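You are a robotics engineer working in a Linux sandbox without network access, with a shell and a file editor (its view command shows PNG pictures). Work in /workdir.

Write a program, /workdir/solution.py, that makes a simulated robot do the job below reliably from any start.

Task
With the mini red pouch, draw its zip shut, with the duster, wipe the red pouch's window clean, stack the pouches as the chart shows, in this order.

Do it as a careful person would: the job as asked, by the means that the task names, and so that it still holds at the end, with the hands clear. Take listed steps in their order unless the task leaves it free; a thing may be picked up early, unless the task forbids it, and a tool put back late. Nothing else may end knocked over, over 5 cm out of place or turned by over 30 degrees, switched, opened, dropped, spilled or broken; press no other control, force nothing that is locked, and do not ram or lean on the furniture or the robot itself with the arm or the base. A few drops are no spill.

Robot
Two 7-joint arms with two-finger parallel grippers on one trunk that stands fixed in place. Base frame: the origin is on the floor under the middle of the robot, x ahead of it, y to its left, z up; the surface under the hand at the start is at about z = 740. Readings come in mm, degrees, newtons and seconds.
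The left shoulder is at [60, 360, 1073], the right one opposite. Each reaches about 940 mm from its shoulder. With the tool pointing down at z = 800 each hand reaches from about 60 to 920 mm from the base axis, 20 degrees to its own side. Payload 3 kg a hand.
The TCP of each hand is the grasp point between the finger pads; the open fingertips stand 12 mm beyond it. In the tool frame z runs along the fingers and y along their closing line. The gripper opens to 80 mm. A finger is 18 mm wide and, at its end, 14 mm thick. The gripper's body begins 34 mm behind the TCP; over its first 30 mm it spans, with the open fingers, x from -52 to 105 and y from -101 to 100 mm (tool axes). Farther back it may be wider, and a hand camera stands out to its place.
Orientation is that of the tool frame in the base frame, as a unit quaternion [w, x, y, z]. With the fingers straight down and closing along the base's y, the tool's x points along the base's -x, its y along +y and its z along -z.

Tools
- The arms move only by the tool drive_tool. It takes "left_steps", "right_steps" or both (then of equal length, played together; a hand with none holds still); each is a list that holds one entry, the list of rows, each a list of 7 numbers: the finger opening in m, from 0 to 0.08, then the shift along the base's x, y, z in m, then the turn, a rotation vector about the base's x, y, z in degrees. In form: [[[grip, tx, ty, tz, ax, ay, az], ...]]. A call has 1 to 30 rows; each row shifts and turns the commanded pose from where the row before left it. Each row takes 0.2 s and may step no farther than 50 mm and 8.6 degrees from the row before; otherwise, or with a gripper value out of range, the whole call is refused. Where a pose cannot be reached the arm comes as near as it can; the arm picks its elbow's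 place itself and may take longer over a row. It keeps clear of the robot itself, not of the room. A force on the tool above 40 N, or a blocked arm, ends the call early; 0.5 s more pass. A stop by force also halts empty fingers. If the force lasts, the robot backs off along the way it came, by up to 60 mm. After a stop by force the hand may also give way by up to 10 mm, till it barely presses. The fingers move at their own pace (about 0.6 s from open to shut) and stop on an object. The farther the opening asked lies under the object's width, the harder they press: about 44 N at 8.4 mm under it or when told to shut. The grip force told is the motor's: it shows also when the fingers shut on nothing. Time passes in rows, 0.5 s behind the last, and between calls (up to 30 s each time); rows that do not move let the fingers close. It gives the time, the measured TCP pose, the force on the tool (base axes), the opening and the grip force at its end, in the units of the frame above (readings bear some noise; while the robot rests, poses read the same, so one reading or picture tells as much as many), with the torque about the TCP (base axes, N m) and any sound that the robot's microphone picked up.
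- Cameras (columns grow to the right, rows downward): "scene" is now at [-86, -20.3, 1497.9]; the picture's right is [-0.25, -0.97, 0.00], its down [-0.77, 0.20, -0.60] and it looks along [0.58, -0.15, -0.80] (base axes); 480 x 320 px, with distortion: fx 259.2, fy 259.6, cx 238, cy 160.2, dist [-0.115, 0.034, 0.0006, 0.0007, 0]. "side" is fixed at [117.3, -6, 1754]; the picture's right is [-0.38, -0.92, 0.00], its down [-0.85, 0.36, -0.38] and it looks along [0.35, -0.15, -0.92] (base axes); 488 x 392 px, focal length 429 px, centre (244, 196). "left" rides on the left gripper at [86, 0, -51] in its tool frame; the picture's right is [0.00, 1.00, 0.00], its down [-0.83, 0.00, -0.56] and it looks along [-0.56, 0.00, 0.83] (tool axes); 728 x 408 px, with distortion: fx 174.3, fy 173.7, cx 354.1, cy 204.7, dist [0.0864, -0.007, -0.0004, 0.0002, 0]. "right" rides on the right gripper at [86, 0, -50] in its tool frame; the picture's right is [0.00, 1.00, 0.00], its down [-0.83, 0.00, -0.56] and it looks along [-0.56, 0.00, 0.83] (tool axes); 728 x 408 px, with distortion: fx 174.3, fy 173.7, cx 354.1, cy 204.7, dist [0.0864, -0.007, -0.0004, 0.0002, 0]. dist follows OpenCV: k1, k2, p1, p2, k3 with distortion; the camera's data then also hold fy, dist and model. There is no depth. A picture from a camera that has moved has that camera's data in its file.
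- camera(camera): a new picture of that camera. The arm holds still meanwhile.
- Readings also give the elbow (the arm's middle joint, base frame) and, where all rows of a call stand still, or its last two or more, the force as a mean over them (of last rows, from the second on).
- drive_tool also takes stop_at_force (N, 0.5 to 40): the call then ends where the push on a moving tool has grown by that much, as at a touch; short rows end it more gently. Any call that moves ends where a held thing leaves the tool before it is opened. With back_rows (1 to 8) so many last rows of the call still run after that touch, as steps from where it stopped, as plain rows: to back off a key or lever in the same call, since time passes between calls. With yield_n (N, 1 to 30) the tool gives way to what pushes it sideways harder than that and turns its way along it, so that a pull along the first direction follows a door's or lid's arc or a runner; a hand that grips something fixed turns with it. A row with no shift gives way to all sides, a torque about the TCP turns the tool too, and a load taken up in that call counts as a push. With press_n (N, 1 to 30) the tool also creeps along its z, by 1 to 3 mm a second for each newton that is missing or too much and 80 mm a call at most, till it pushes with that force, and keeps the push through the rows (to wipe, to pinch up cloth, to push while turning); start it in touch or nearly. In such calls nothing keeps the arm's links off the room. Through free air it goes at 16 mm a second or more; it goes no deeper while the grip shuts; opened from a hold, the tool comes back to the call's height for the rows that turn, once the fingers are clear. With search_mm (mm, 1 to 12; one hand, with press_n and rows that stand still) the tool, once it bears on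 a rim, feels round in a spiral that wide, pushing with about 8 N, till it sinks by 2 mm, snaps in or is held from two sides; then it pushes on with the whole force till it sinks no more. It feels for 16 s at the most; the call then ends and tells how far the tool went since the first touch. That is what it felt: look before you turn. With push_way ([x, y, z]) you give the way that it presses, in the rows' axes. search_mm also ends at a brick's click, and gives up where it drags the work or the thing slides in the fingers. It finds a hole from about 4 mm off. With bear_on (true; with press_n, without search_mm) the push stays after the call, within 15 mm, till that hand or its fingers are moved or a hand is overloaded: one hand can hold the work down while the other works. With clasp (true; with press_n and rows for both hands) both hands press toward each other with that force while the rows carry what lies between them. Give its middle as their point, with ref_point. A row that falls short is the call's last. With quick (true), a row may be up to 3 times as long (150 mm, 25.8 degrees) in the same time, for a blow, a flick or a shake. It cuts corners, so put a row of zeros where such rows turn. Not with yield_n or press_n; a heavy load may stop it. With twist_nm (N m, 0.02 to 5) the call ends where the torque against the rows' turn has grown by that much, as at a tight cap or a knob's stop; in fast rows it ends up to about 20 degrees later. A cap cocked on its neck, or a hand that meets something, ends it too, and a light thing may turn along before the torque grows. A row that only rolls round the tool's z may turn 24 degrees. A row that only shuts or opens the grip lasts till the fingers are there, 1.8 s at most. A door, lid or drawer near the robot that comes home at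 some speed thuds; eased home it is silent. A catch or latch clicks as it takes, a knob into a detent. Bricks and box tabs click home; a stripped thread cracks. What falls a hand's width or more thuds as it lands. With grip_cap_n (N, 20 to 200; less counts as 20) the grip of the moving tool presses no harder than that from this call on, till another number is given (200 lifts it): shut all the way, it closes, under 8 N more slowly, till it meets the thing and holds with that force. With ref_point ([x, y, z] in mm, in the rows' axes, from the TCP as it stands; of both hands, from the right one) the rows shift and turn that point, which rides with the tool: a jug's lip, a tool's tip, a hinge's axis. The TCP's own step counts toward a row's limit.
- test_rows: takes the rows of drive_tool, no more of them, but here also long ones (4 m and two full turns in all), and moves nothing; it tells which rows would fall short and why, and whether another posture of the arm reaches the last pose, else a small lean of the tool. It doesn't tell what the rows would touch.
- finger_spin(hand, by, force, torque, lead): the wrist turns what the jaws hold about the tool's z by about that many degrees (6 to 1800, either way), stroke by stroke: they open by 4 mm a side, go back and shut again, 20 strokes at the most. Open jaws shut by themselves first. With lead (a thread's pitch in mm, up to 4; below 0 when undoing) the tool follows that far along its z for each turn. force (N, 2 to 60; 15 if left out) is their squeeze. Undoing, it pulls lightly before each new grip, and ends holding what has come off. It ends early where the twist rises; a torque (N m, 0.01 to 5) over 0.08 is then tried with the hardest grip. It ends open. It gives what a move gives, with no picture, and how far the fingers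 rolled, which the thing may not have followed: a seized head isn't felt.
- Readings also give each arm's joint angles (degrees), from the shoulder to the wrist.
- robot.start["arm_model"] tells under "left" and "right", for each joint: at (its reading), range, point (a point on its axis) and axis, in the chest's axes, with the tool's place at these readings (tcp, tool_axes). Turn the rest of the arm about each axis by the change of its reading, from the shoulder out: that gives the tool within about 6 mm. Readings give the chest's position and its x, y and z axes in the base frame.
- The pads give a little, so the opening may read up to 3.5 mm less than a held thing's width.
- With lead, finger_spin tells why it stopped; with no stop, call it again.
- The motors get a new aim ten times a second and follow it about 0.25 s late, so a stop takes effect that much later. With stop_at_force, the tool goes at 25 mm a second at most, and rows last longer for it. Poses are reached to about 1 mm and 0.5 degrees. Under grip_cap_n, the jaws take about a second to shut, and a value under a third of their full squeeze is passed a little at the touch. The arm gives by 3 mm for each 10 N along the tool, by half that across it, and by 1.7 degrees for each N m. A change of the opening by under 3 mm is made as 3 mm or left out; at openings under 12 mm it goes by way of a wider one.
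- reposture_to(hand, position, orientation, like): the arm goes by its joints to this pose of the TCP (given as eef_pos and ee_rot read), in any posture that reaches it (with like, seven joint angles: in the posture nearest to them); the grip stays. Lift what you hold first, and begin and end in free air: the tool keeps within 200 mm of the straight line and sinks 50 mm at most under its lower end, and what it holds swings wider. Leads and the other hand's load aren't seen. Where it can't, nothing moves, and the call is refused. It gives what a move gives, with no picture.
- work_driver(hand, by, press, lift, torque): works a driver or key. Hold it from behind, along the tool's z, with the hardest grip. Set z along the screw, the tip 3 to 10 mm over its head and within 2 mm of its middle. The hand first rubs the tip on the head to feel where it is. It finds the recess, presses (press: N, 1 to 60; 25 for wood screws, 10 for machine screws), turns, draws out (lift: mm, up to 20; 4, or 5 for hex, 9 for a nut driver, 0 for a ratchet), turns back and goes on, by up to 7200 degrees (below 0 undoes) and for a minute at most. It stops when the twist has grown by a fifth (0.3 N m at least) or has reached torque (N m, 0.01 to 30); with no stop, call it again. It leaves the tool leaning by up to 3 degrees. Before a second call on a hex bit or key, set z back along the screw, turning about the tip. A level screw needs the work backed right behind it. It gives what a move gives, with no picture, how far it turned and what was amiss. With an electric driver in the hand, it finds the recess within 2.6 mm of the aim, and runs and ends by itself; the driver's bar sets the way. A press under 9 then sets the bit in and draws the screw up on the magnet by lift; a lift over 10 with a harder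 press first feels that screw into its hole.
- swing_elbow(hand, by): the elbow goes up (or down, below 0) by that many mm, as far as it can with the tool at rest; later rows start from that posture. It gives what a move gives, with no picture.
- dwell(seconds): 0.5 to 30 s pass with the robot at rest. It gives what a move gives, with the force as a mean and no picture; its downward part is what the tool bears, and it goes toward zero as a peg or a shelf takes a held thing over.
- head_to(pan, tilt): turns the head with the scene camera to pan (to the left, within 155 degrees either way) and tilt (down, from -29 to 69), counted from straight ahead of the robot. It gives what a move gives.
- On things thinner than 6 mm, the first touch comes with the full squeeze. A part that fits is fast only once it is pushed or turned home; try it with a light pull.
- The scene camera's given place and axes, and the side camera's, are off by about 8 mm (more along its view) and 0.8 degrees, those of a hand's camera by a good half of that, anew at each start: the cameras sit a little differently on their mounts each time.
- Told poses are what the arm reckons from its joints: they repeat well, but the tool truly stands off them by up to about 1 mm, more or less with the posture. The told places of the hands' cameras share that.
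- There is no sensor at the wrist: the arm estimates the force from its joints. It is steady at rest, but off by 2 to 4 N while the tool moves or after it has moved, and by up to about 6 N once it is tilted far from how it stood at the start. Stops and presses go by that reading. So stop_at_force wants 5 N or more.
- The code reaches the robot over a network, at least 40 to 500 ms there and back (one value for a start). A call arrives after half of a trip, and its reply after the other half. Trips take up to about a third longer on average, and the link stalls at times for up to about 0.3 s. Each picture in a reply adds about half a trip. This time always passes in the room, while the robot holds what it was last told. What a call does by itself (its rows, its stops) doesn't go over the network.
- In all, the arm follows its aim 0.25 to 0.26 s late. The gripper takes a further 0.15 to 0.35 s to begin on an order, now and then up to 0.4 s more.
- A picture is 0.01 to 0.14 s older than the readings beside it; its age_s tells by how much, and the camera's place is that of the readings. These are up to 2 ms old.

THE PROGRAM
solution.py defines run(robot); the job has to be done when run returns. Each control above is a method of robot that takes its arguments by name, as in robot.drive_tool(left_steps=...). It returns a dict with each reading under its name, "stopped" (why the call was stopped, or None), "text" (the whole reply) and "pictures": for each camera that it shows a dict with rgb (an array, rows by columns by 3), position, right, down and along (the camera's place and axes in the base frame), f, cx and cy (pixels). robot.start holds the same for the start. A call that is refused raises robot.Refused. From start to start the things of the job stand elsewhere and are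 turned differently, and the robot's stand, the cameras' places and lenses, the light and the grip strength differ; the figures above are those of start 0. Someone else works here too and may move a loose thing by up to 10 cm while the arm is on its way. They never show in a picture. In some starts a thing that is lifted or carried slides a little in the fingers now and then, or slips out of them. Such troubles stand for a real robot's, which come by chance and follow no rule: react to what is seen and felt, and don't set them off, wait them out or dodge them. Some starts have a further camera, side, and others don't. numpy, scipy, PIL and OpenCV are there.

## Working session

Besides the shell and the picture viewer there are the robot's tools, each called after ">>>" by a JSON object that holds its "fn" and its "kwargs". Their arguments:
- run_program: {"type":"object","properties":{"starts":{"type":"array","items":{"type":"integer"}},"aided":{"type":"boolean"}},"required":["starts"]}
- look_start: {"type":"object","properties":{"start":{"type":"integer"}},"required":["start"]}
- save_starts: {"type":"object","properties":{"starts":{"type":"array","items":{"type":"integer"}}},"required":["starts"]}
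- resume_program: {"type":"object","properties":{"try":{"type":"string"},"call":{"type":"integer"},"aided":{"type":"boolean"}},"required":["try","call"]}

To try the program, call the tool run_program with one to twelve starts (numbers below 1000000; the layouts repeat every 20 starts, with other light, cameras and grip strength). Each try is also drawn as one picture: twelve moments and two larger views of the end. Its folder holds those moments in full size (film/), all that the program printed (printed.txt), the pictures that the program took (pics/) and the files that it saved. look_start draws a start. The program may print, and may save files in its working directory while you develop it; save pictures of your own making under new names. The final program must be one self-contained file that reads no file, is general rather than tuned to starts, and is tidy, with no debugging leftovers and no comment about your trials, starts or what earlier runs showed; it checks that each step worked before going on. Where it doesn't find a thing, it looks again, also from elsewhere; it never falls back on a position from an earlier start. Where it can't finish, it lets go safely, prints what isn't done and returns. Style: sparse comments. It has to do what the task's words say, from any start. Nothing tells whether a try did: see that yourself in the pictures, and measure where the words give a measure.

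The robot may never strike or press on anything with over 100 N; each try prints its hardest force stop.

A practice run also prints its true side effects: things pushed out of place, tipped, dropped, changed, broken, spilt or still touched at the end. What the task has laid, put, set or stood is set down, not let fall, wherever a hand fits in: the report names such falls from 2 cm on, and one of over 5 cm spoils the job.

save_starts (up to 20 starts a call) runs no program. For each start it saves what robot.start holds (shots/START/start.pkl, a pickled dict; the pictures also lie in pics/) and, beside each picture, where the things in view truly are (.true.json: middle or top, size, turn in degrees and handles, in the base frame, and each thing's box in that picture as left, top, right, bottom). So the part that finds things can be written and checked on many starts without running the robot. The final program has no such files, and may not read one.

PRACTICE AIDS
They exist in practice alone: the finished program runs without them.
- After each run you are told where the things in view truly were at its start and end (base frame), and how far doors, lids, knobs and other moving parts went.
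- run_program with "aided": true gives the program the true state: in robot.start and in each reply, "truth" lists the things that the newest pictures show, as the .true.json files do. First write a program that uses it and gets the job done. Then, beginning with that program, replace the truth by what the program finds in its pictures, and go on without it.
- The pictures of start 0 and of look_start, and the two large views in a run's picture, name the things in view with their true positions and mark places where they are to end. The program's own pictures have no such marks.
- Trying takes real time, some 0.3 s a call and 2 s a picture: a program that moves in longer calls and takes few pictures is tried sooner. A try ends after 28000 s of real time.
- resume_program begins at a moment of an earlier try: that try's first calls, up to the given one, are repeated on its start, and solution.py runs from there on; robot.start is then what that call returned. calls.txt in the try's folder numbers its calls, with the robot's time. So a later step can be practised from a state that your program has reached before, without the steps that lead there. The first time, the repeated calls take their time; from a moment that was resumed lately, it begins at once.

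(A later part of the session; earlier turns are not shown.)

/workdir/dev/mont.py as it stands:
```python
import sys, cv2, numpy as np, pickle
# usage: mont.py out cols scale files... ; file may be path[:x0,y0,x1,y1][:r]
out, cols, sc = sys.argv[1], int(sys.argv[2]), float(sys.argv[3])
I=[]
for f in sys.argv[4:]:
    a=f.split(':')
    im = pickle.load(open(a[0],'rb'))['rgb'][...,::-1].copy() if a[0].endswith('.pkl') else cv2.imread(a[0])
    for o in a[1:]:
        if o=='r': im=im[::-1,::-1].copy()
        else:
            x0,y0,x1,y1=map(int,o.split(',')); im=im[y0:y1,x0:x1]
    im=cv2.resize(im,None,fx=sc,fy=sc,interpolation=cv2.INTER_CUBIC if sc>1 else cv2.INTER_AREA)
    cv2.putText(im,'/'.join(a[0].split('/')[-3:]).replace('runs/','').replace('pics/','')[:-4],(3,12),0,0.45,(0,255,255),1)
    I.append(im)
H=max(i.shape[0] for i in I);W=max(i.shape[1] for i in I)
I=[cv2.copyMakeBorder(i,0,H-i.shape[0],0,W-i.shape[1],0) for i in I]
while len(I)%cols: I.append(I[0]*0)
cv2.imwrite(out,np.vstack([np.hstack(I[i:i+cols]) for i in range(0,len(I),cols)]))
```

```bash
cd /workdir && cut -c1-220 runs/016_start0/printed.txt
```

```text
[1] t=4.4 r=7 survey l [ 420.5  579.  1020.5] a=[0 0 0] e=1.2 F=[ 0.5 -1.8  0.5] o=80.0 g=0.1 q=[ -1 -21 -29 146 -13  53 -22]
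[1] t=4.4 r=7 survey r [ 419.8 -580.1 1020. ] a=[0 0 0] e=0.2 F=[-0.7  0.1 -0.6] o=80.0 g=0.1 q=[-24 -18  -7 146  -3  52 -29]
        T mini red pouch [367, -142, 768]   786.0 [[305, -208], [415, -210], [415, -70], [325, -69]]
        T duster [370, -370, 751]   758.0 [[321, -318], [320, -422], [419, -422], [420, -317]]
        T packing card [525, -394, 804] 0.0 89  
        T packing card [525, -430, 804] 0.0 89  
        T packing card [525, -466, 804] 0.0 89  
        T packing card [525, -502, 804] 0.0 89  
        T mini blue pouch [380, 128, 761]   773.0 [[335, 200], [335, 60], [434, 56], [426, 201]]
        T mini blue pouch [545, 153, 761]   773.0 [[499, 226], [500, 85], [598, 81], [591, 226]]
        T mini blue pouch [545, -34, 761]   773.0 [[500, 38], [500, -102], [599, -106], [590, 39]]
        T white stacking plate [540, -245, 753] -90.0 0  
[2] pic scene survey.scan.overview
[3] t=6.9 r=12 survey.study_chart.swing l [ 468.4  182.3 1130.3] a=[ 0 30  0] e=1.1 F=[0.3 0.1 0.3] o=80.0 g=0.1 q=[ 27 -33  -1 151 -23  37  42]
[4] pic left survey.study_chart
[5] t=9.2 r=18 survey.study_chart.swing l [ 467.7    3.5 1131.2] a=[ 0 30  0] e=1.1 F=[-0.2 -0.7  1.6] o=80.0 g=0.0 q=[ 40 -13   5 131 -29  44  63]
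        T pouch batch board [455, -140, 755] -90.0 0  
[6] pic left survey.study_chart
    >> crossing [ 697.6   95.4 1026.8]
[7] t=12.7 r=25 survey.study_chart.swing l [ 635.3   94.1 1006.5] a=[ 0 45  0] e=0.5 F=[1.1 0.4 1.9] o=80.0 g=0.1 q=[ 74  17 -55 126 -62   5  86]
[8] pic left survey.study_chart
    >> read_chart ['card', 'blue', 'card', 'blue', 'card', 'blue', 'card', 'red']
[9] t=16.6 r=33 study_chart.park.swing l [ 420.   580.  1019.7] a=[0 0 0] e=0.3 F=[ 1.1 -0.7  0.2] o=80.0 g=0.0 q=[-32 -18   0 146   0  52 -32]
[10] t=18.9 r=38 gauge.locate.swing r [ 426.8 -132.9  908.2] a=[0 0 0] e=0.7 F=[0.6 0.4 1.5] o=80.0 g=0.0 q=[ 26  -3   6 150   1  33  32]
[11] pic right survey.gauge.locate
    >> find red [ 368.5 -141.4  786. ] yaw 0.8 q=0.86 (guess [ 375.  -134.5  786. ] 0)
[12] t=20.6 r=45 survey.gauge.swing r [346.6  -9.2 900.1] a=[0 0 0] e=0.5 F=[ 0.2 -0.4 -0.3] o=80.0 g=0.1 q=[ 35   1  16 146  -1  32  51]
[13] t=21.9 r=47 survey.gauge r [346.6  -9.3 789.9] a=[0 0 0] e=0.5 F=[-0.1  0.3  0.6] o=0.0 g=30.8 q=[ 38  20  10 145 -13  16  60]
[14] t=25.8 r=54 survey.gauge r [346.9  -9.6 761.2] a=[0 0 0] e=31.2 F=[ 0.2 -0.4  0.4] o=0.0 g=30.6 q=[ 40  25   8 143 -15  13  62] STOP stopped in row 17 (right hand): the force on the tool changed by as much as was as
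        T packing card [525, -396, 804] 0.0 91  
        T packing card [525, -432, 804] 0.0 91  
        T packing card [525, -468, 804] 0.0 91  
        T packing card [525, -504, 804] 0.0 91  
[15] t=27.4 r=58 survey.gauge r [346.2  -9.  904.2] a=[0 0 0] e=1.0 F=[-0.5  0.1  0.6] o=0.0 g=30.9 q=[ 34   1  17 146  -1  33  51]
        T packing card [525, -395, 804] 0.0 90  
        T packing card [525, -431, 804] 0.0 90  
        T packing card [525, -467, 804] 0.0 90  
        T packing card [525, -503, 804] 0.0 90  
[16] t=31.0 r=64 survey.gauge.swing r [ 356.4 -110.7  907.6] a=[110   0   0] e=0.3 F=[ 0.7  2.  -0.1] o=0.0 g=30.7 q=[ 41 -10  -1 158  -1  32 -69]
[17] t=32.6 r=68 survey.gauge r [ 356.3 -110.8  907.6] a=[110   0   0] e=0.2 F=[ 0.7  1.9 -0.1] o=79.7 g=0.1 q=[ 41 -10  -1 158  -1  32 -69]
[18] pic right survey.gauge
    >> find red [ 368.5 -145.9  784.9] yaw 1.0 q=0.82 (guess [ 368.5 -141.4  784.9] 1)
    >> find red [ 376.6 -141.   784.9] yaw 0.2 q=0.90 (guess [ 368.5 -141.4  784.9] 1)
    >> find red [ 364.2 -140.2  784.9] yaw 0.5 q=0.79 (guess [ 368.5 -141.4  784.9] 1)
    >> find red [ 374.2 -146.4  784.9] yaw 0.2 q=0.87 (guess [ 368.5 -141.4  784.9] 1)
    >> find red [ 368.5 -136.4  784.9] yaw 0.5 q=0.84 (guess [ 368.5 -141.4  784.9] 1)
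    >> find red [ 368.9 -143.6  784.9] yaw 0.5 q=0.88 (guess [ 368.5 -141.4  784.9] 1)
    >> find red [ 372.8 -141.4  784.9] yaw 0.5 q=0.85 (guess [ 368.5 -141.4  784.9] 1)
    >> find red [ 371.2 -138.2  784.9] yaw 0.5 q=0.90 (guess [ 368.5 -141.4  784.9] 1)
    >> find red [ 370.9 -140.2  784.9] yaw 0.5 q=0.91 (guess [ 368.5 -141.4  784.9] 1)
SURVEY 748.9000000000001 695.6255804045633 [-0.39, -1.01, 0.0] ['card', 'blue', 'card', 'blue', 'card', 'blue', 'card', 'red'] {'red': [array([ 370.9, -140.2,  784.9])], 'blue': [array([544.9, 156.8, 773.4]), array([540.
[19] t=34.8 r=74 inspect_zip.locate.swing r [ 381.  -109.   907.3] a=[70  0  0] e=0.5 F=[-0.9  0.2  1. ] o=79.7 g=0.0 q=[ 36  -6   2 154   0  32 -32]
[20] pic right shut_zip.inspect_zip.locate
    >> find red [ 370.9 -140.6  784.9] yaw 0.5 q=0.94 (guess [ 370.9 -140.2  784.9] 0)
[21] t=36.9 r=79 shut_zip.inspect_zip.swing r [ 366.8 -196.4  903.3] a=[66  0  0] e=0.7 F=[-0.1  0.6  0.6] o=79.7 g=0.1 q=[ -3 -18  36 165  20  32 -52]
[22] t=37.9 r=82 shut_zip.inspect_zip r [ 367.2 -196.9  847.6] a=[66  0  0] e=0.6 F=[0.6 1.4 1.5] o=79.7 g=0.0 q=[ -9  -5  40 165   9  18 -44]
[23] pic right shut_zip.inspect_zip
    >> find_pull ((-34.5), (-10.108991825613089), 0.4016577924032691)
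[24] t=39.7 r=87 shut_zip.draw_zip r [ 328.7 -226.7  824.2] a=[55 -8  0] e=0.4 F=[-0.9  0.3  1.1] o=43.7 g=0.1 q=[-14  -4  43 169  -2  21 -25]
[25] t=41.7 r=94 shut_zip.draw_zip r [ 328.8 -226.8  764. ] a=[55 -8  0] e=0.2 F=[-0.5  1.   1.8] o=43.7 g=0.0 q=[-11  16  26 162 -53  15  12]
[26] t=43.5 r=101 shut_zip.draw_zip r [ 329.  -226.8  764.1] a=[55 -8  0] e=0.2 F=[-0.4  1.   1.6] o=0.0 g=30.3 q=[-11  16  26 162 -53  15  12]
        T mini red pouch [370, -142, 767]   786.0 [[326, -70], [319, -206], [420, -208], [416, -68]]
shut_zip: the pull is not between the fingers
[27] t=45.0 r=108 let_go r [ 329.  -226.8  764.1] a=[55 -8  0] e=0.0 F=[-0.4  0.9  1.7] o=16.1 g=0.0 q=[-11  16  26 162 -53  15  12]
[28] t=46.2 r=110 let_go r [ 328.6 -227.2  808.8] a=[55 -8  0] e=0.6 F=[1.  0.4 0.2] o=16.1 g=0.1 q=[-22   1  47 168 -16  18 -15]
[29] t=47.6 r=113 let_go r [ 328.3 -266.5  899.7] a=[55 -8  0] e=1.0 F=[ 0.2  1.4 -0.1] o=16.1 g=0.0 q=[ -7 -28  35 172  18  40 -47]
[30] t=48.4 r=114 let_go.park r [ 328.5 -266.5  903.5] a=[55 -8  0] e=0.7 F=[-0.4 -1.5  0.2] o=16.1 g=0.1 q=[ -7 -29  35 171  18  42 -46]
[31] t=50.9 r=118 let_go.park.swing r [ 420.5 -579.1 1020.3] a=[0 0 0] e=1.1 F=[-0.4  0.6  0.4] o=16.1 g=0.1 q=[-33 -18   2 146   0  52 -32]
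[32] t=54.4 r=125 inspect_zip.locate.swing r [ 381.6 -109.5  907.8] a=[70  0  0] e=0.6 F=[0.4 0.3 0.7] o=16.1 g=0.0 q=[ 36  -7   2 155   0  32 -32]
[33] t=55.8 r=127 shut_zip.inspect_zip.locate r [ 381.6 -109.5  907.8] a=[70  0  0] e=0.6 F=[0.3 0.2 0.7] o=80.0 g=0.1 q=[ 36  -7   2 155   0  32 -32]
[34] pic right shut_zip.inspect_zip.locate
    >> find red [ 373.6 -140.2  784.9] yaw 2.2 q=0.96 (guess [ 370.9 -140.6  784.9] 0)
[35] t=58.2 r=134 shut_zip.inspect_zip.swing r [ 371.6 -196.7  903.5] a=[67  0  0] e=0.8 F=[1.3 1.5 1.1] o=80.0 g=0.2 q=[ -5 -18  37 164  21  32 -54]
[36] t=59.1 r=136 shut_zip.inspect_zip r [ 371.3 -196.8  848.2] a=[67  0  0] e=0.8 F=[-0.6  0.3  0.5] o=80.0 g=0.0 q=[-12  -4  42 165   8  19 -46]
[37] pic right shut_zip.inspect_zip
    >> find_pull ((-36.75), (-23.626702997275203), 0.4088428390823039)
[38] t=61.2 r=141 shut_zip.draw_zip r [ 330.8 -226.4  824.1] a=[52 -8  0] e=0.5 F=[0.5 0.4 0. ] o=44.0 g=0.1 q=[-16  -4  44 168  -2  22 -22]
[39] t=63.2 r=147 shut_zip.draw_zip r [ 330.7 -225.9  763.8] a=[52 -8  0] e=0.5 F=[-0.9  1.1  0.7] o=44.0 g=0.0 q=[-12  16  27 162 -50  16  13]
[40] t=65.0 r=160 shut_zip.draw_zip r [ 330.8 -225.9  764. ] a=[52 -8  0] e=0.5 F=[-0.9  1.   0.6] o=0.0 g=33.7 q=[-12  16  27 162 -50  16  13]
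        T mini red pouch [372, -141, 767]   786.0 [[326, -71], [322, -206], [424, -207], [416, -67]]
shut_zip: the pull is not between the fingers
[41] t=66.6 r=166 let_go r [ 330.8 -225.9  764. ] a=[52 -8  0] e=0.0 F=[-0.8  1.1  0.5] o=16.1 g=0.0 q=[-12  16  27 162 -50  16  13]
[42] t=67.8 r=170 let_go r [ 331.7 -226.1  808.9] a=[52 -8  0] e=0.9 F=[ 0.8  0.5 -1. ] o=16.1 g=0.0 q=[-24   2  48 168 -16  19 -12]
[43] t=69.1 r=173 let_go r [ 331.3 -266.2  899.2] a=[52 -8  0] e=0.6 F=[ 0.7  0.  -0.2] o=16.1 g=0.0 q=[ -9 -28  37 171  20  41 -44]
[44] t=70.1 r=174 let_go.park r [ 330.9 -266.3  904.4] a=[52 -8  0] e=0.6 F=[-0.6  1.2 -0.9] o=16.1 g=0.0 q=[ -9 -29  36 170  20  42 -44]
[45] t=72.6 r=178 let_go.park.swing r [ 420.1 -579.6 1020.3] a=[0 0 0] e=1.0 F=[ 1.3  0.3 -0.1] o=16.1 g=0.1 q=[-32 -18   1 146   0  52 -32]
[46] t=75.2 r=182 take_duster.locate.swing r [ 391.8 -354.6  904. ] a=[0 0 0] e=0.6 F=[-0.3  1.7  0.2] o=16.1 g=0.0 q=[-30 -22  37 167  24  33 -16]
[47] t=76.6 r=184 wipe_window.take_duster.locate r [ 391.5 -355.2  874.8] a=[0 0 0] e=0.6 F=[-0.4  0.3  0.7] o=79.7 g=0.0 q=[-32 -15  39 168  22  26 -14]
[48] pic right wipe_window.take_duster.locate
    >> find duster [ 369.1 -370.3  751.9] yaw 0.0 q=1.00 (guess [ 360.4 -356.2  751.9] -90)
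[49] t=79.1 r=190 wipe_window.take_duster r [ 369.1 -370.3  764. ] a=[  0 -11   0] e=0.7 F=[-3.  -0.6 12.3] o=43.7 g=0.0 q=[-36  16  26 161 -30  18  19]
[50] t=85.2 r=212 wipe_window.take_duster r [ 368.9 -370.   764.2] a=[  0 -11   0] e=0.5 F=[-0.7  0.2  3.9] o=4.0 g=4.7 q=[-36  16  26 161 -30  18  20]
        T duster [371, -369, 754]   778.0 [[323, -405], [419, -399], [420, -337], [327, -329]]
[51] t=86.9 r=221 wipe_window.take_duster r [ 369.3 -370.8  903.9] a=[  0 -11   0] e=0.6 F=[-0.1 -0.2 -0.2] o=3.1 g=43.9 q=[-38 -22  41 164  20  47 -17]
        T duster [369, -375, 880]   912.0 [[317, -390], [420, -394], [422, -373], [316, -365]]
[52] t=90.1 r=233 wipe_half.stand_by.swing r [ 422.3 -359.1  903.8] a=[92 10  0] e=0.6 F=[ 0.4  1.3 -0.9] o=3.1 g=43.6 q=[ -30  -14   30  161   30   36 -118]
        T duster [429, -354, 881]   924.0 [[410, -405], [421, -408], [473, -335], [438, -308]]
[53] t=93.6 r=246 wipe_half.locate.swing l [ 371.6 -173.9  905. ] a=[-90   0   0] e=0.7 F=[ 0.  -0.4  0. ] o=80.0 g=0.1 q=[ 58  24   2 112  -1  44 -29]
[54] pic left wipe_window.wipe_half.locate
    >> find red [ 375.5 -137.2  784.9] yaw 2.2 q=0.80 (guess [ 373.6 -140.2  784.9] 2)
[55] t=96.8 r=263 wipe_window.wipe_half.hold l [373.3 -78.  774.9] a=[-88  20   0] e=3.1 F=[ 0.  -1.5  6.4] o=43.4 g=0.0 q=[ 32  32  24 135  33  -2 -70]
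        T mini red pouch [374, -136, 763]   784.0 [[328, -64], [325, -211], [424, -201], [419, -63]]
[56] t=98.2 r=269 wipe_window.wipe_half.hold l [373.7 -78.4 769.8] a=[-88  20   0] e=2.4 F=[-2.2  0.3 18.3] o=43.4 g=0.1 q=[ 32  34  25 135  32  -3 -70]
[57] t=101.6 r=290 wipe_window.wipe_half r [ 376.7 -172.5  788.2] a=[ 92  28 -14] e=0.7 F=[0.3 0.5 2. ] o=3.1 g=44.2 q=[ -15   18   37  153   50   26 -123]
        T mini red pouch [375, -137, 761]   783.0 [[329, -64], [326, -214], [425, -201], [419, -62]]
        T duster [384, -161, 775]   804.0 [[360, -182], [386, -208], [422, -164], [378, -112]]
[58] t=108.2 r=338 wipe_window.wipe_half r [ 378.3 -195.9  789. ] a=[ 92  28 -14] e=30.5 F=[4.5 3.  2.9] o=3.1 g=44.1 q=[ -19   17   37  154   48   28 -124]
        T duster [385, -180, 776]   804.0 [[350, -155], [385, -220], [425, -172], [381, -135]]
[59] t=112.4 r=370 wipe_window.wipe_half r [ 347.8 -195.2  788.9] a=[ 92  28 -14] e=1.6 F=[3.3 4.7 3.2] o=3.4 g=44.1 q=[ -20   14   40  158   54   27 -128]
        T duster [360, -178, 775]   802.0 [[340, -135], [345, -203], [380, -204], [358, -133]]
[60] t=114.0 r=381 wipe_window.wipe_half r [ 377.7 -207.5  905.3] a=[ 92  28 -14] e=0.7 F=[ 0.5  0.7 -1.3] o=3.1 g=44.2 q=[ -22  -12   37  157   48   54 -118]
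        T duster [383, -197, 882]   918.0 [[354, -174], [386, -244], [423, -198], [391, -157]]
[61] t=115.2 r=389 wipe_half.stand_by.swing r [ 424.2 -355.8  903.9] a=[92 10  0] e=0.3 F=[0.  0.3 0.3] o=3.1 g=44.2 q=[ -31  -14   32  160   30   36 -118]
        T duster [435, -352, 881]   921.0 [[414, -327], [426, -400], [474, -349], [454, -317]]
[62] t=116.8 r=397 wipe_window.wipe_half l [372.8 -76.2 814.1] a=[-88  20   0] e=11.0 F=[0.4 0.4 0. ] o=44.0 g=0.1 q=[ 33  25  23 137  32   3 -66]
        T mini red pouch [378, -132, 767]   786.0 [[328, -64], [340, -219], [433, -194], [418, -55]]
wipe_window: the arm fell 11 mm short
[63] t=118.2 r=401 let_go l [373.  -77.4 860. ] a=[-88  20   0] e=1.5 F=[-0.1  0.5 -0.6] o=44.0 g=0.1 q=[ 35  17  21 139  30   9 -63]
[64] t=119.4 r=405 let_go l [372.8 -36.7 948.9] a=[-88  20   0] e=0.5 F=[ 0.4 -0.4 -0.5] o=44.0 g=0.0 q=[ 31  -1  21 145  32  23 -64]
[65] t=122.8 r=416 let_go.park.swing l [ 420.6  579.7 1019.7] a=[0 0 0] e=0.7 F=[-0.2  0.5  0.4] o=44.0 g=0.0 q=[-31 -18   0 146   0  52 -31]
[66] t=126.1 r=428 let_go.swing r [ 369.5 -370.1  904. ] a=[  0 -11   0] e=0.5 F=[-0.3 -0.9 -0.4] o=3.1 g=43.8 q=[-21 -19  21 164   9  45  -9]
[67] t=127.0 r=431 let_go r [ 368.4 -370.7  874.2] a=[  0 -11   0] e=0.8 F=[-0.3 -0.4  0.8] o=3.1 g=43.8 q=[-22 -13  22 165   8  38  -7]
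        T duster [369, -376, 850]   878.0 [[324, -393], [414, -400], [419, -382], [336, -362]]
[68] t=132.1 r=448 let_go r [ 369.2 -370.9  768. ] a=[  0 -11   0] e=1.2 F=[-0.1  0.   1.9] o=3.1 g=43.5 q=[-21  13  15 162 -16  16   9]
        T duster [370, -371, 756]   778.0 [[322, -387], [398, -411], [422, -349], [356, -330]]
[69] t=133.4 r=452 let_go r [ 369.2 -370.7  766.9] a=[  0 -11   0] e=1.1 F=[ 0.3 -0.2  0.3] o=16.1 g=0.0 q=[-21  13  14 162 -16  16  10]
        T duster [371, -368, 756]   775.0 [[321, -387], [398, -415], [426, -345], [360, -323]]
[70] t=134.7 r=456 let_go r [ 368.6 -370.4  812.1] a=[  0 -11   0] e=1.2 F=[-0.1  0.9 -0.7] o=16.1 g=0.0 q=[-24   2  22 165  -3  24   0]
[71] t=135.8 r=457 let_go r [ 369.4 -410.7  902.3] a=[  0 -11   0] e=0.8 F=[ 1.6 -0.6 -0.9] o=16.1 g=0.1 q=[-24 -18  17 164   5  44 -13]
[72] t=137.9 r=460 let_go.park.swing r [ 420.5 -579.4 1020.2] a=[0 0 0] e=0.8 F=[-0.6 -0.6  0.1] o=16.1 g=0.0 q=[-33 -18   2 146   1  52 -32]
[73] t=140.4 r=464 take_duster.locate.swing r [ 420.6 -368.9  903.6] a=[0 0 0] e=0.4 F=[-0.2  0.5  0.1] o=16.1 g=0.1 q=[-32 -16  34 162  16  32 -13]
[74] t=141.7 r=466 wipe_window.take_duster.locate r [ 420.6 -368.8  874.1] a=[0 0 0] e=0.5 F=[-0.9 -0.1 -0.1] o=79.7 g=0.0 q=[-34  -9  35 163  13  25 -10]
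[75] pic right wipe_window.take_duster.locate
    >> find duster [ 373.4 -372.8  751.9] yaw 0.0 q=1.00 (guess [ 369.1 -370.3  751.9] 0)
[76] t=144.5 r=473 wipe_window.take_duster r [ 373.4 -372.9  764.2] a=[  0 -10   0] e=0.4 F=[-0.7 -1.6  5.2] o=43.7 g=0.2 q=[-33  16  23 161 -29  16  18]
        T duster [369, -373, 755]   772.0 [[314, -382], [399, -428], [426, -343], [360, -322]]
[77] t=147.1 r=482 wipe_window.take_duster r [ 373.  -372.7  764.5] a=[  0 -10   0] e=0.8 F=[ 0.3 -0.2  3.5] o=2.8 g=44.1 q=[-33  16  24 161 -28  17  18]
[78] t=148.9 r=489 wipe_window.take_duster r [ 372.8 -372.8  904.1] a=[  0 -10   0] e=0.7 F=[ 0.7 -0.6 -0.8] o=2.8 g=44.4 q=[-36 -21  37 164  18  45 -15]
        T duster [368, -374, 885]   914.0 [[316, -363], [310, -383], [426, -372], [421, -364]]
[79] t=152.2 r=503 wipe_half.stand_by.swing r [ 423.5 -355.8  903.6] a=[92 10  0] e=0.7 F=[-0.2  0.2 -0.2] o=2.8 g=44.2 q=[ -33  -14   34  160   32   36 -119]
        T duster [424, -353, 884]   920.0 [[405, -315], [426, -408], [447, -407], [424, -300]]
[80] t=156.4 r=518 wipe_half.locate.swing l [ 373.7 -170.5  904.5] a=[-90   0   0] e=0.4 F=[0.7 0.  0.3] o=44.0 g=0.1 q=[ 57  24   2 112  -1  44 -30]
[81] t=157.6 r=522 wipe_window.wipe_half.locate l [ 373.7 -170.7  904.7] a=[-90   0   0] e=0.4 F=[ 0.4 -0.3  1. ] o=80.0 g=0.1 q=[ 57  24   2 112  -1  44 -30]
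[82] pic left wipe_window.wipe_half.locate
    >> find red [ 381.2 -127.6  784.9] yaw 6.2 q=0.82 (guess [ 375.5 -137.2  784.9] 2)
[83] t=160.8 r=540 wipe_window.wipe_half.hold l [375.3 -68.4 775. ] a=[-84  20   0] e=3.2 F=[-0.1 -0.4  6.9] o=43.4 g=0.0 q=[ 32  32  24 136  34  -4 -67]
        T mini red pouch [379, -127, 763]   784.0 [[329, -57], [337, -210], [432, -189], [420, -51]]
[84] t=162.2 r=553 wipe_window.wipe_half.hold l [375.3 -68.8 769.8] a=[-84  20   0] e=2.3 F=[-1.6  0.6 18.2] o=43.1 g=0.0 q=[ 31  33  25 136  34  -4 -68]
[85] t=165.6 r=583 wipe_window.wipe_half r [ 384.8 -162.3  788. ] a=[ 96  28 -10] e=0.8 F=[2.4 2.  2. ] o=2.8 g=44.0 q=[ -17   19   40  153   50   22 -124]
        T mini red pouch [379, -127, 761]   782.0 [[330, -57], [338, -213], [433, -189], [420, -50]]
        T duster [383, -154, 780]   819.0 [[360, -117], [371, -184], [408, -196], [393, -110]]
[86] t=172.2 r=642 wipe_window.wipe_half r [ 388.1 -185.9  788.7] a=[ 96  28 -10] e=30.5 F=[3.6 1.5 1.2] o=2.8 g=43.9 q=[ -20   18   40  154   48   24 -126]
        T mini red pouch [381, -127, 760]   782.0 [[331, -58], [339, -210], [435, -188], [421, -50]]
        T duster [386, -176, 783]   820.0 [[369, -133], [367, -214], [408, -217], [405, -137]]
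[87] t=176.4 r=672 wipe_window.wipe_half r [ 357.4 -188.   788.6] a=[ 96  28 -10] e=0.9 F=[2.1 5.6 2.9] o=2.8 g=43.9 q=[ -21   16   43  158   55   23 -130]
        T duster [356, -175, 782]   821.0 [[336, -213], [382, -213], [368, -136], [335, -136]]
[88] t=178.1 r=686 wipe_window.wipe_half r [ 388.4 -197.4  905. ] a=[ 96  28 -10] e=0.5 F=[ 1.6  0.5 -0.6] o=2.8 g=44.1 q=[ -23  -11   41  156   50   51 -120]
        T mini red pouch [381, -127, 762]   784.0 [[330, -58], [344, -212], [436, -188], [421, -51]]
        T duster [385, -189, 888]   936.0 [[369, -145], [380, -241], [401, -242], [398, -145]]
[89] t=179.5 r=699 wipe_half.stand_by.swing r [ 445.  -342.   903.9] a=[96 10  0] e=0.6 F=[0.1 0.7 0.1] o=2.8 g=43.8 q=[ -18   -9   19  157   23   35 -114]
        T duster [444, -338, 885]   920.0 [[429, -294], [438, -394], [463, -392], [452, -292]]
[90] t=181.1 r=710 wipe_window.wipe_half l [374.6 -67.6 815.2] a=[-84  20   0] e=9.7 F=[1.2 1.1 0.3] o=44.0 g=0.1 q=[ 32  24  24 139  33   1 -64]
        T mini red pouch [381, -123, 767]   786.0 [[330, -56], [346, -212], [437, -185], [420, -46]]
wipe_window: the arm fell 10 mm short
[91] t=182.3 r=714 let_go l [374.2 -67.7 860.3] a=[-84  20   0] e=0.4 F=[ 0.2 -1.1  0.5] o=44.0 g=0.1 q=[ 34  16  22 141  32   8 -61]
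[92] t=183.5 r=720 let_go l [375.2 -27.4 949.3] a=[-84  20   0] e=1.1 F=[-0.2 -0.3 -0.3] o=44.0 g=0.0 q=[ 30  -2  21 146  32  21 -61]
[93] t=186.9 r=732 let_go.park.swing l [ 420.6  579.4 1020. ] a=[0 0 0] e=0.8 F=[ 0.7 -0.9  0.1] o=44.0 g=0.1 q=[-32 -18   1 146   0  52 -32]
[94] t=190.2 r=744 let_go.swing r [ 373.1 -372.5  903.9] a=[  0 -10   0] e=0.6 F=[0.6 1.2 0.2] o=2.8 g=44.2 q=[-22 -18  22 164   9  44  -9]
        T duster [371, -371, 884]   915.0 [[321, -352], [313, -376], [426, -372], [422, -365]]
[95] t=191.0 r=747 let_go r [ 373.1 -373.1  873.6] a=[  0 -10   0] e=0.5 F=[0.8 0.  0.4] o=2.8 g=43.8 q=[-23 -12  22 165   7  37  -7]
        T duster [371, -372, 854]   884.0 [[313, -376], [426, -373], [422, -367], [321, -351]]
[96] t=196.0 r=767 let_go r [ 373.4 -372.6  767.4] a=[  0 -10   0] e=0.6 F=[-0.3  1.6  1.2] o=2.8 g=43.9 q=[-22  14  15 162 -17  16  10]
        T duster [373, -372, 758]   778.0 [[321, -352], [316, -375], [408, -401], [421, -350]]
[97] t=197.6 r=773 let_go r [ 373.4 -372.8  766.9] a=[  0 -10   0] e=0.5 F=[0.3 0.6 1.8] o=15.8 g=0.1 q=[-21  14  15 162 -17  16  10]
        T duster [373, -375, 758]   778.0 [[319, -355], [328, -391], [408, -408], [423, -351]]
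[98] t=198.8 r=777 let_go r [ 372.7 -372.7  811.6] a=[  0 -10   0] e=1.1 F=[ 0.2  0.2 -0.6] o=15.8 g=0.1 q=[-25   2  22 164  -3  24   0]
        T duster [373, -376, 760]   782.0 [[319, -354], [328, -391], [407, -411], [416, -346]]
[99] t=199.9 r=779 let_go r [ 372.8 -412.5  901.8] a=[  0 -10   0] e=0.9 F=[ 0.6  0.4 -1.1] o=15.8 g=0.0 q=[-25 -17  18 164   6  43 -13]
[100] t=200.8 r=781 let_go.park r [ 373.7 -412.8  902.7] a=[  0 -10   0] e=1.3 F=[ 0.1 -0.5  0.5] o=15.8 g=0.0 q=[-25 -17  18 163   6  43 -13]
[101] t=202.8 r=783 let_go.park.swing r [ 420.4 -579.5 1019.9] a=[0 0 0] e=0.6 F=[-0.6  1.2  0.4] o=15.8 g=0.1 q=[-34 -18   3 146   1  52 -32]
```

```bash
cd /workdir && for s in 3 4 8 11 16; do echo "=== $s"; grep -E "zip|find_pull|T mini red|STOP" runs/016_start$s/printed.txt | grep -v swing | grep -v " pic " | awk '/wipe/{exit}1' | sed -E 's/ q=\[[^]]*\]//; s/ r=[0-9]+//' | cut -c1-170 | head -28; done
```

```text
=== 3
        T mini red pouch [417, -192, 768]   786.0 [[355, -258], [465, -260], [465, -120], [375, -119]]
[14] t=29.1 survey.gauge r [396.2 -58.8 761.3] a=[0 0 0] e=31.3 F=[-0.8 -1.9  3. ] o=0.0 g=21.3 STOP stopped in row 17 (right hand): the force on the tool changed by as m
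[22] t=43.8 shut_zip.inspect_zip r [ 415.5 -244.5  848.5] a=[65  0  0] e=0.8 F=[ 0.  -1.  -0.2] o=80.0 g=0.0
    >> find_pull ((-28.5), (-7.395095367847418), 0.4723455068139225)
[24] t=46.3 shut_zip.draw_zip r [ 387.6 -279.   824. ] a=[70 -6  0] e=0.3 F=[-0.5 -1.1  1.1] o=44.0 g=0.0
[25] t=48.6 shut_zip.draw_zip r [ 387.1 -278.6  764.2] a=[70 -6  0] e=0.4 F=[ 0.9 -0.6  0. ] o=44.0 g=0.1
[26] t=50.4 shut_zip.draw_zip r [ 387.3 -278.9  764.1] a=[70 -6  0] e=0.1 F=[ 0.9 -0.7  0. ] o=0.0 g=22.2
        T mini red pouch [423, -192, 767]   786.0 [[375, -123], [373, -260], [475, -257], [465, -117]]
shut_zip: the pull is not between the fingers
[33] t=63.2 shut_zip.inspect_zip.locate r [ 429.1 -157.4  908.8] a=[70  0  0] e=0.2 F=[-0.3 -0.8 -2.1] o=80.0 g=0.0
[36] t=66.6 shut_zip.inspect_zip r [ 424.2 -245.2  848.7] a=[70  0  0] e=0.4 F=[-1.5 -0.4  0.3] o=80.0 g=0.0
    >> find_pull ((-25.5), (-4.0), 0.4604179482524631)
[38] t=69.2 shut_zip.draw_zip r [ 403.7 -281.6  824.2] a=[80 -3  0] e=0.4 F=[-1.3  1.1 -0.7] o=44.0 g=0.1
[39] t=71.5 shut_zip.draw_zip r [ 403.5 -281.5  764. ] a=[80 -3  0] e=0.4 F=[-0.8  0.   0.2] o=44.0 g=0.1
[40] t=73.4 shut_zip.draw_zip r [ 403.4 -281.6  763.9] a=[80 -3  0] e=0.5 F=[-0.7  0.   0.1] o=0.0 g=22.1
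shut_zip: the pull is not between the fingers
        T mini red pouch [423, -188, 763]   784.0 [[377, -116], [370, -261], [475, -252], [468, -114]]
        T mini red pouch [424, -188, 761]   783.0 [[378, -117], [374, -266], [476, -252], [468, -113]]
        T mini red pouch [426, -185, 767]   786.0 [[379, -115], [383, -270], [478, -250], [469, -110]]
        T mini red pouch [427, -180, 763]   784.0 [[380, -109], [385, -263], [479, -244], [471, -105]]
        T mini red pouch [429, -179, 762]   785.0 [[380, -109], [387, -258], [482, -242], [471, -104]]
        T mini red pouch [431, -175, 767]   786.0 [[380, -108], [389, -260], [487, -236], [470, -97]]
=== 4
        T mini red pouch [567, -92, 768]   786.0 [[505, -158], [615, -160], [615, -20], [525, -20]]
[14] t=25.3 survey.gauge r [ 556.3 -220.9  761.4] a=[0 0 0] e=31.4 F=[0.3 0.8 1.8] o=0.0 g=33.5 STOP stopped in row 16 (right hand): the force on the tool changed by as m
[22] t=38.3 shut_zip.inspect_zip r [ 566.5 -146.7  850.5] a=[65  0  0] e=0.7 F=[0.2 0.9 2.1] o=79.7 g=0.1
    >> find_pull ((-33.75), (-12.269754768392374), 0.6057582969665481)
[24] t=40.3 shut_zip.draw_zip r [ 528.2 -176.9  824.3] a=[56  0  0] e=0.7 F=[0.2 0.5 1.5] o=43.5 g=0.0
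[25] t=42.4 shut_zip.draw_zip r [ 527.9 -177.1  763.7] a=[56  0  0] e=0.7 F=[0.2 0.1 1.6] o=43.5 g=0.0
[26] t=44.1 shut_zip.draw_zip r [ 527.9 -177.1  763.8] a=[56  0  0] e=0.5 F=[0.  0.7 1.5] o=0.0 g=33.9
        T mini red pouch [574, -94, 767]   786.0 [[525, -26], [531, -167], [628, -158], [615, -18]]
shut_zip: the pull is not between the fingers
[33] t=57.4 shut_zip.inspect_zip.locate r [581.3 -60.3 910.6] a=[70  0  0] e=0.6 F=[0.  0.7 0.4] o=79.7 g=0.0
[36] t=60.1 shut_zip.inspect_zip r [ 578.4 -149.4  850.7] a=[70  0  0] e=0.8 F=[ 0.4 -0.4  1.5] o=79.7 g=0.1
    >> find_pull ((-24.0), (0.0), 0.4881159233874821)
[38] t=62.2 shut_zip.draw_zip r [ 557.3 -184.3  824.7] a=[80  0  0] e=0.9 F=[0.5 1.4 0.8] o=43.5 g=0.1
[39] t=64.3 shut_zip.draw_zip r [ 557.6 -184.4  764.3] a=[80  0  0] e=0.9 F=[0.2 0.5 0.6] o=43.5 g=0.2
[40] t=66.2 shut_zip.draw_zip r [ 557.5 -184.5  764.1] a=[80  0  0] e=0.9 F=[0.  0.7 0.8] o=0.0 g=34.2
shut_zip: the pull is not between the fingers
        T mini red pouch [571, -94, 767]   786.0 [[525, -24], [518, -164], [622, -160], [615, -20]]
        T mini red pouch [571, -90, 763]   785.0 [[526, -17], [518, -161], [621, -155], [617, -17]]
        T mini red pouch [573, -90, 761]   783.0 [[527, -18], [518, -159], [623, -155], [618, -16]]
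        T mini red pouch [575, -90, 762]   785.0 [[527, -19], [532, -168], [628, -153], [618, -15]]
        T mini red pouch [575, -86, 767]   786.0 [[527, -17], [536, -174], [628, -150], [617, -10]]
        T mini red pouch [577, -80, 763]   785.0 [[526, -11], [540, -164], [632, -141], [617, -4]]
        T mini red pouch [578, -80, 761]   782.0 [[527, -12], [543, -169], [633, -141], [618, -4]]
        T mini red pouch [578, -77, 767]   786.0 [[526, -11], [541, -165], [634, -139], [616, 0]]
=== 8
        T mini red pouch [367, -92, 768]   786.0 [[305, -158], [415, -160], [415, -20], [325, -19]]
[14] t=23.5 survey.gauge r [347.   41.3 761.2] a=[0 0 0] e=31.2 F=[1.  0.3 1.2] o=0.0 g=17.4 STOP stopped in row 17 (right hand): the force on the tool changed by as much
[19] t=31.1 shut_zip.inspect_zip.locate r [361.4 -57.2 903.9] a=[110   0   0] e=0.2 F=[-1.5  0.1 -0.7] o=79.4 g=0.0
[21] t=33.6 shut_zip.inspect_zip.locate r [385.6 -59.2 902.6] a=[70  0  0] e=0.2 F=[-0.5  0.1  0.7] o=79.4 g=0.1
[23] t=34.5 shut_zip.inspect_zip r [385.7 -59.  903.9] a=[70  0  0] e=0.2 F=[-0.3  0.1  0.3] o=79.4 g=0.1
[25] t=36.6 shut_zip.inspect_zip r [ 371.2 -147.4  842.6] a=[65  0  0] e=0.5 F=[-0.6  0.4  1.5] o=79.4 g=0.0
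    >> find_pull ((-30.0), (-9.073569482288832), 0.40721508825315894)
[27] t=38.3 shut_zip.draw_zip r [ 333.9 -178.4  823.6] a=[66 -7  0] e=0.7 F=[ 0.   1.4 -0.2] o=43.5 g=0.0
[28] t=40.3 shut_zip.draw_zip r [ 333.9 -178.2  764.1] a=[66 -7  0] e=0.2 F=[-0.8  0.2  0.2] o=43.5 g=0.0
[29] t=42.1 shut_zip.draw_zip r [ 334.  -178.2  764. ] a=[66 -7  0] e=0.2 F=[-0.4  0.4  0.2] o=0.0 g=17.5
        T mini red pouch [372, -92, 767]   786.0 [[326, -22], [320, -159], [423, -158], [416, -17]]
shut_zip: the pull is not between the fingers
[36] t=53.6 shut_zip.inspect_zip.locate r [385.5 -59.7 902.1] a=[70  0  0] e=0.5 F=[1.2 0.8 0.4] o=80.0 g=0.1
[38] t=54.6 shut_zip.inspect_zip r [385.5 -59.8 903.8] a=[70  0  0] e=0.3 F=[ 1.3  0.7 -0.3] o=80.0 g=0.1
[40] t=56.7 shut_zip.inspect_zip r [ 377.5 -147.2  842.7] a=[68  0  0] e=0.4 F=[ 0.   0.4 -0.2] o=80.0 g=0.1
    >> find_pull ((-27.0), (-1.7166212534060037), 0.41435356014774044)
[42] t=58.4 shut_zip.draw_zip r [ 347.6 -180.1  823.8] a=[76 -6  0] e=0.5 F=[0.6 1.6 0.8] o=44.2 g=0.0
[43] t=60.4 shut_zip.draw_zip r [ 347.4 -180.4  763.9] a=[76 -6  0] e=0.6 F=[0.3 0.3 0.3] o=44.2 g=0.1
[44] t=61.9 shut_zip.draw_zip r [ 347.3 -180.5  764. ] a=[76 -6  0] e=0.4 F=[0.3 0.3 0.3] o=0.0 g=19.8
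shut_zip: the pull is not between the fingers
        T mini red pouch [374, -87, 763]   784.0 [[327, -16], [327, -162], [425, -152], [418, -13]]
        T mini red pouch [375, -88, 760]   783.0 [[328, -16], [329, -170], [426, -151], [418, -13]]
        T mini red pouch [376, -87, 762]   785.0 [[327, -17], [334, -167], [429, -149], [418, -12]]
        T mini red pouch [377, -84, 767]   786.0 [[328, -16], [338, -171], [431, -148], [418, -8]]
        T mini red pouch [378, -80, 763]   784.0 [[329, -10], [335, -163], [431, -143], [420, -5]]
        T mini red pouch [379, -80, 761]   783.0 [[330, -10], [337, -166], [431, -143], [420, -5]]
        T mini red pouch [381, -79, 761]   782.0 [[330, -11], [343, -166], [434, -141], [420, -3]]
        T mini red pouch [381, -77, 767]   786.0 [[330, -10], [345, -166], [437, -139], [420, 0]]
=== 11
        T mini red pouch [517, -192, 768]   786.0 [[455, -258], [565, -260], [565, -120], [475, -119]]
[14] t=24.2 survey.gauge r [ 519.1 -319.4  761.6] a=[0 0 0] e=31.6 F=[ 2.5  1.6 -1.1] o=9.8 g=1.7 STOP stopped in row 16 (right hand): the force on the tool passed its li
[19] t=31.4 shut_zip.inspect_zip.locate r [ 504.  -155.5  904.7] a=[110   0   0] e=0.5 F=[ 1.7  0.8 -0.9] o=79.4 g=0.1
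[21] t=33.9 shut_zip.inspect_zip.locate r [ 530.8 -154.7  900.2] a=[70  0  0] e=0.5 F=[ 1.8  0.5 -0.5] o=79.4 g=0.2
[23] t=34.9 shut_zip.inspect_zip r [ 530.5 -154.7  904.4] a=[70  0  0] e=0.5 F=[ 0.8  1.8 -1. ] o=79.4 g=0.1
[25] t=38.4 shut_zip.inspect_zip r [ 516.  -242.6  840.1] a=[65  0  0] e=0.4 F=[1.2 0.7 0.4] o=79.4 g=0.1
    >> find_pull ((-28.5), (-9.395095367847418), 0.5060173808208532)
[27] t=40.1 shut_zip.draw_zip r [ 486.4 -278.8  824.1] a=[69  0  0] e=0.3 F=[0.3 0.9 0. ] o=43.4 g=0.0
[28] t=42.1 shut_zip.draw_zip r [ 486.6 -279.   763.5] a=[69  0  0] e=0.3 F=[ 0.9 -0.6 -0.2] o=43.4 g=0.0
[29] t=43.7 shut_zip.draw_zip r [ 486.5 -279.   763.8] a=[69  0  0] e=0.2 F=[ 0.9 -0.9 -0.5] o=0.0 g=20.1
shut_zip: the pull is not between the fingers
[36] t=54.2 shut_zip.inspect_zip.locate r [ 530.2 -155.2  900. ] a=[70  0  0] e=0.5 F=[ 0.3  1.  -0.1] o=79.4 g=0.0
[38] t=55.2 shut_zip.inspect_zip r [ 530.2 -155.6  904.3] a=[70  0  0] e=0.5 F=[ 0.2  1.6 -0.6] o=79.4 g=0.1
[40] t=57.3 shut_zip.inspect_zip r [ 515.9 -242.5  840.4] a=[65  0  0] e=0.6 F=[-0.1  0.8  0.1] o=79.4 g=0.1
    >> find_pull ((-24.75), (0.0), 0.5143127524907246)
[42] t=59.1 shut_zip.draw_zip r [ 490.9 -279.3  824.3] a=[75  0  0] e=0.5 F=[ 1.7  0.8 -0.3] o=43.4 g=0.0
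[43] t=61.1 shut_zip.draw_zip r [ 492.  -279.6  764.3] a=[75  0  0] e=0.8 F=[ 1.6  1.9 -0.2] o=43.4 g=0.0
[44] t=62.9 shut_zip.draw_zip r [ 491.8 -279.8  764.1] a=[75  0  0] e=0.6 F=[1.6 1.9 0. ] o=0.0 g=18.4
shut_zip: the pull is not between the fingers
        T mini red pouch [518, -187, 763]   785.0 [[461, -258], [566, -254], [567, -116], [476, -113]]
        T mini red pouch [521, -185, 762]   785.0 [[476, -113], [476, -258], [571, -251], [567, -113]]
        T mini red pouch [521, -186, 760]   782.0 [[477, -114], [473, -267], [569, -252], [568, -113]]
        T mini red pouch [520, -182, 767]   786.0 [[475, -112], [477, -268], [571, -248], [565, -108]]
        T mini red pouch [521, -178, 763]   784.0 [[476, -105], [473, -260], [570, -244], [567, -105]]
        T mini red pouch [522, -179, 761]   783.0 [[477, -106], [477, -263], [572, -244], [568, -105]]
        T mini red pouch [524, -179, 760]   782.0 [[478, -107], [479, -262], [573, -244], [568, -105]]
        T mini red pouch [524, -178, 762]   785.0 [[478, -107], [480, -259], [575, -243], [569, -105]]
        T mini red pouch [525, -174, 767]   786.0 [[477, -104], [481, -258], [577, -239], [568, -99]]
=== 16
        T mini red pouch [517, -42, 768]   786.0 [[455, -108], [565, -110], [565, 30], [475, 31]]
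[16] t=26.9 survey.gauge r [ 498.8 -170.5  760.7] a=[0 0 0] e=30.7 F=[ 2.  -0.1  1.8] o=0.0 g=19.1 STOP stopped in row 17 (right hand): the force on the tool changed by a
[21] t=34.4 shut_zip.inspect_zip.locate r [508.3  -8.2 903.2] a=[110   0   0] e=0.5 F=[ 1.4 -1.5 -0.1] o=80.0 g=0.1
[23] t=37.0 shut_zip.inspect_zip.locate r [532.3  -9.7 895.6] a=[70  0  0] e=0.5 F=[ 1.2 -0.1  0.6] o=80.0 g=0.1
[25] t=38.2 shut_zip.inspect_zip r [532.   -9.8 902.9] a=[70  0  0] e=0.5 F=[ 1.8 -1.2 -2.4] o=80.0 g=0.0
[27] t=40.8 shut_zip.inspect_zip r [516.9 -97.8 835.7] a=[65  0  0] e=0.3 F=[ 2.2 -1.5  1.4] o=80.0 g=0.1
    >> find_pull ((-32.25), (-10.59128065395096), 0.47182909993193917)
[29] t=42.8 shut_zip.draw_zip r [ 480.8 -127.9  823.9] a=[60  0  0] e=0.6 F=[ 0.8 -1.7  1.2] o=43.9 g=0.1
[30] t=44.9 shut_zip.draw_zip r [ 480.7 -127.8  763.2] a=[60  0  0] e=0.6 F=[ 1.2 -1.2  1.3] o=43.9 g=0.1
[31] t=46.6 shut_zip.draw_zip r [ 480.6 -127.8  763.3] a=[60  0  0] e=0.6 F=[ 1.1 -1.2  1.3] o=0.0 g=19.6
        T mini red pouch [519, -42, 767]   786.0 [[475, 29], [468, -107], [569, -109], [565, 31]]
shut_zip: the pull is not between the fingers
[38] t=58.8 shut_zip.inspect_zip.locate r [531.6 -10.  896.1] a=[70  0  0] e=0.5 F=[ 0.7 -0.9 -0.7] o=79.8 g=0.0
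[40] t=60.0 shut_zip.inspect_zip r [531.7 -10.4 903.8] a=[70  0  0] e=0.4 F=[ 1.6 -0.4 -1. ] o=79.8 g=0.1
[42] t=62.3 shut_zip.inspect_zip r [521.2 -97.4 835.9] a=[67  0  0] e=0.5 F=[ 0.2 -0.4  0.3] o=79.8 g=0.0
    >> find_pull ((-26.25), (0.0), 0.4238761989910022)
[44] t=64.3 shut_zip.draw_zip r [ 495.2 -130.8  823.1] a=[77  0  0] e=0.5 F=[ 0.7 -1.1 -0.4] o=43.7 g=0.0
[45] t=66.4 shut_zip.draw_zip r [ 495.  -131.3  762.8] a=[77  0  0] e=0.8 F=[2.1 0.4 1.1] o=43.7 g=0.2
[46] t=68.2 shut_zip.draw_zip r [ 494.9 -130.9  763. ] a=[77  0  0] e=0.5 F=[2.2 0.1 1. ] o=0.0 g=20.0
shut_zip: the pull is not between the fingers
        T mini red pouch [520, -39, 763]   785.0 [[474, 34], [473, -111], [570, -104], [566, 34]]
        T mini red pouch [520, -39, 760]   782.0 [[475, 34], [463, -113], [570, -104], [566, 35]]
        T mini red pouch [518, -40, 760]   783.0 [[469, -125], [566, -106], [566, 34], [476, 33]]
        T mini red pouch [520, -36, 767]   786.0 [[476, 36], [471, -116], [569, -103], [566, 37]]
        T mini red pouch [520, -32, 763]   784.0 [[476, 42], [472, -112], [568, -98], [567, 40]]
        T mini red pouch [521, -32, 761]   783.0 [[477, 41], [474, -115], [569, -98], [568, 40]]
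        T mini red pouch [523, -28, 767]   786.0 [[477, 42], [478, -112], [574, -94], [567, 46]]
```

```bash
cd /workdir && L=""; for s in 0 3 4 8 11 16; do f=$(ls runs/016_start$s/*inspect_zip.pkl | head -1); L="$L $f:200,0,530,300"; done; python dev/mont.py tmp/m1.png 3 1.6 $L
```

```text
(no output)
```

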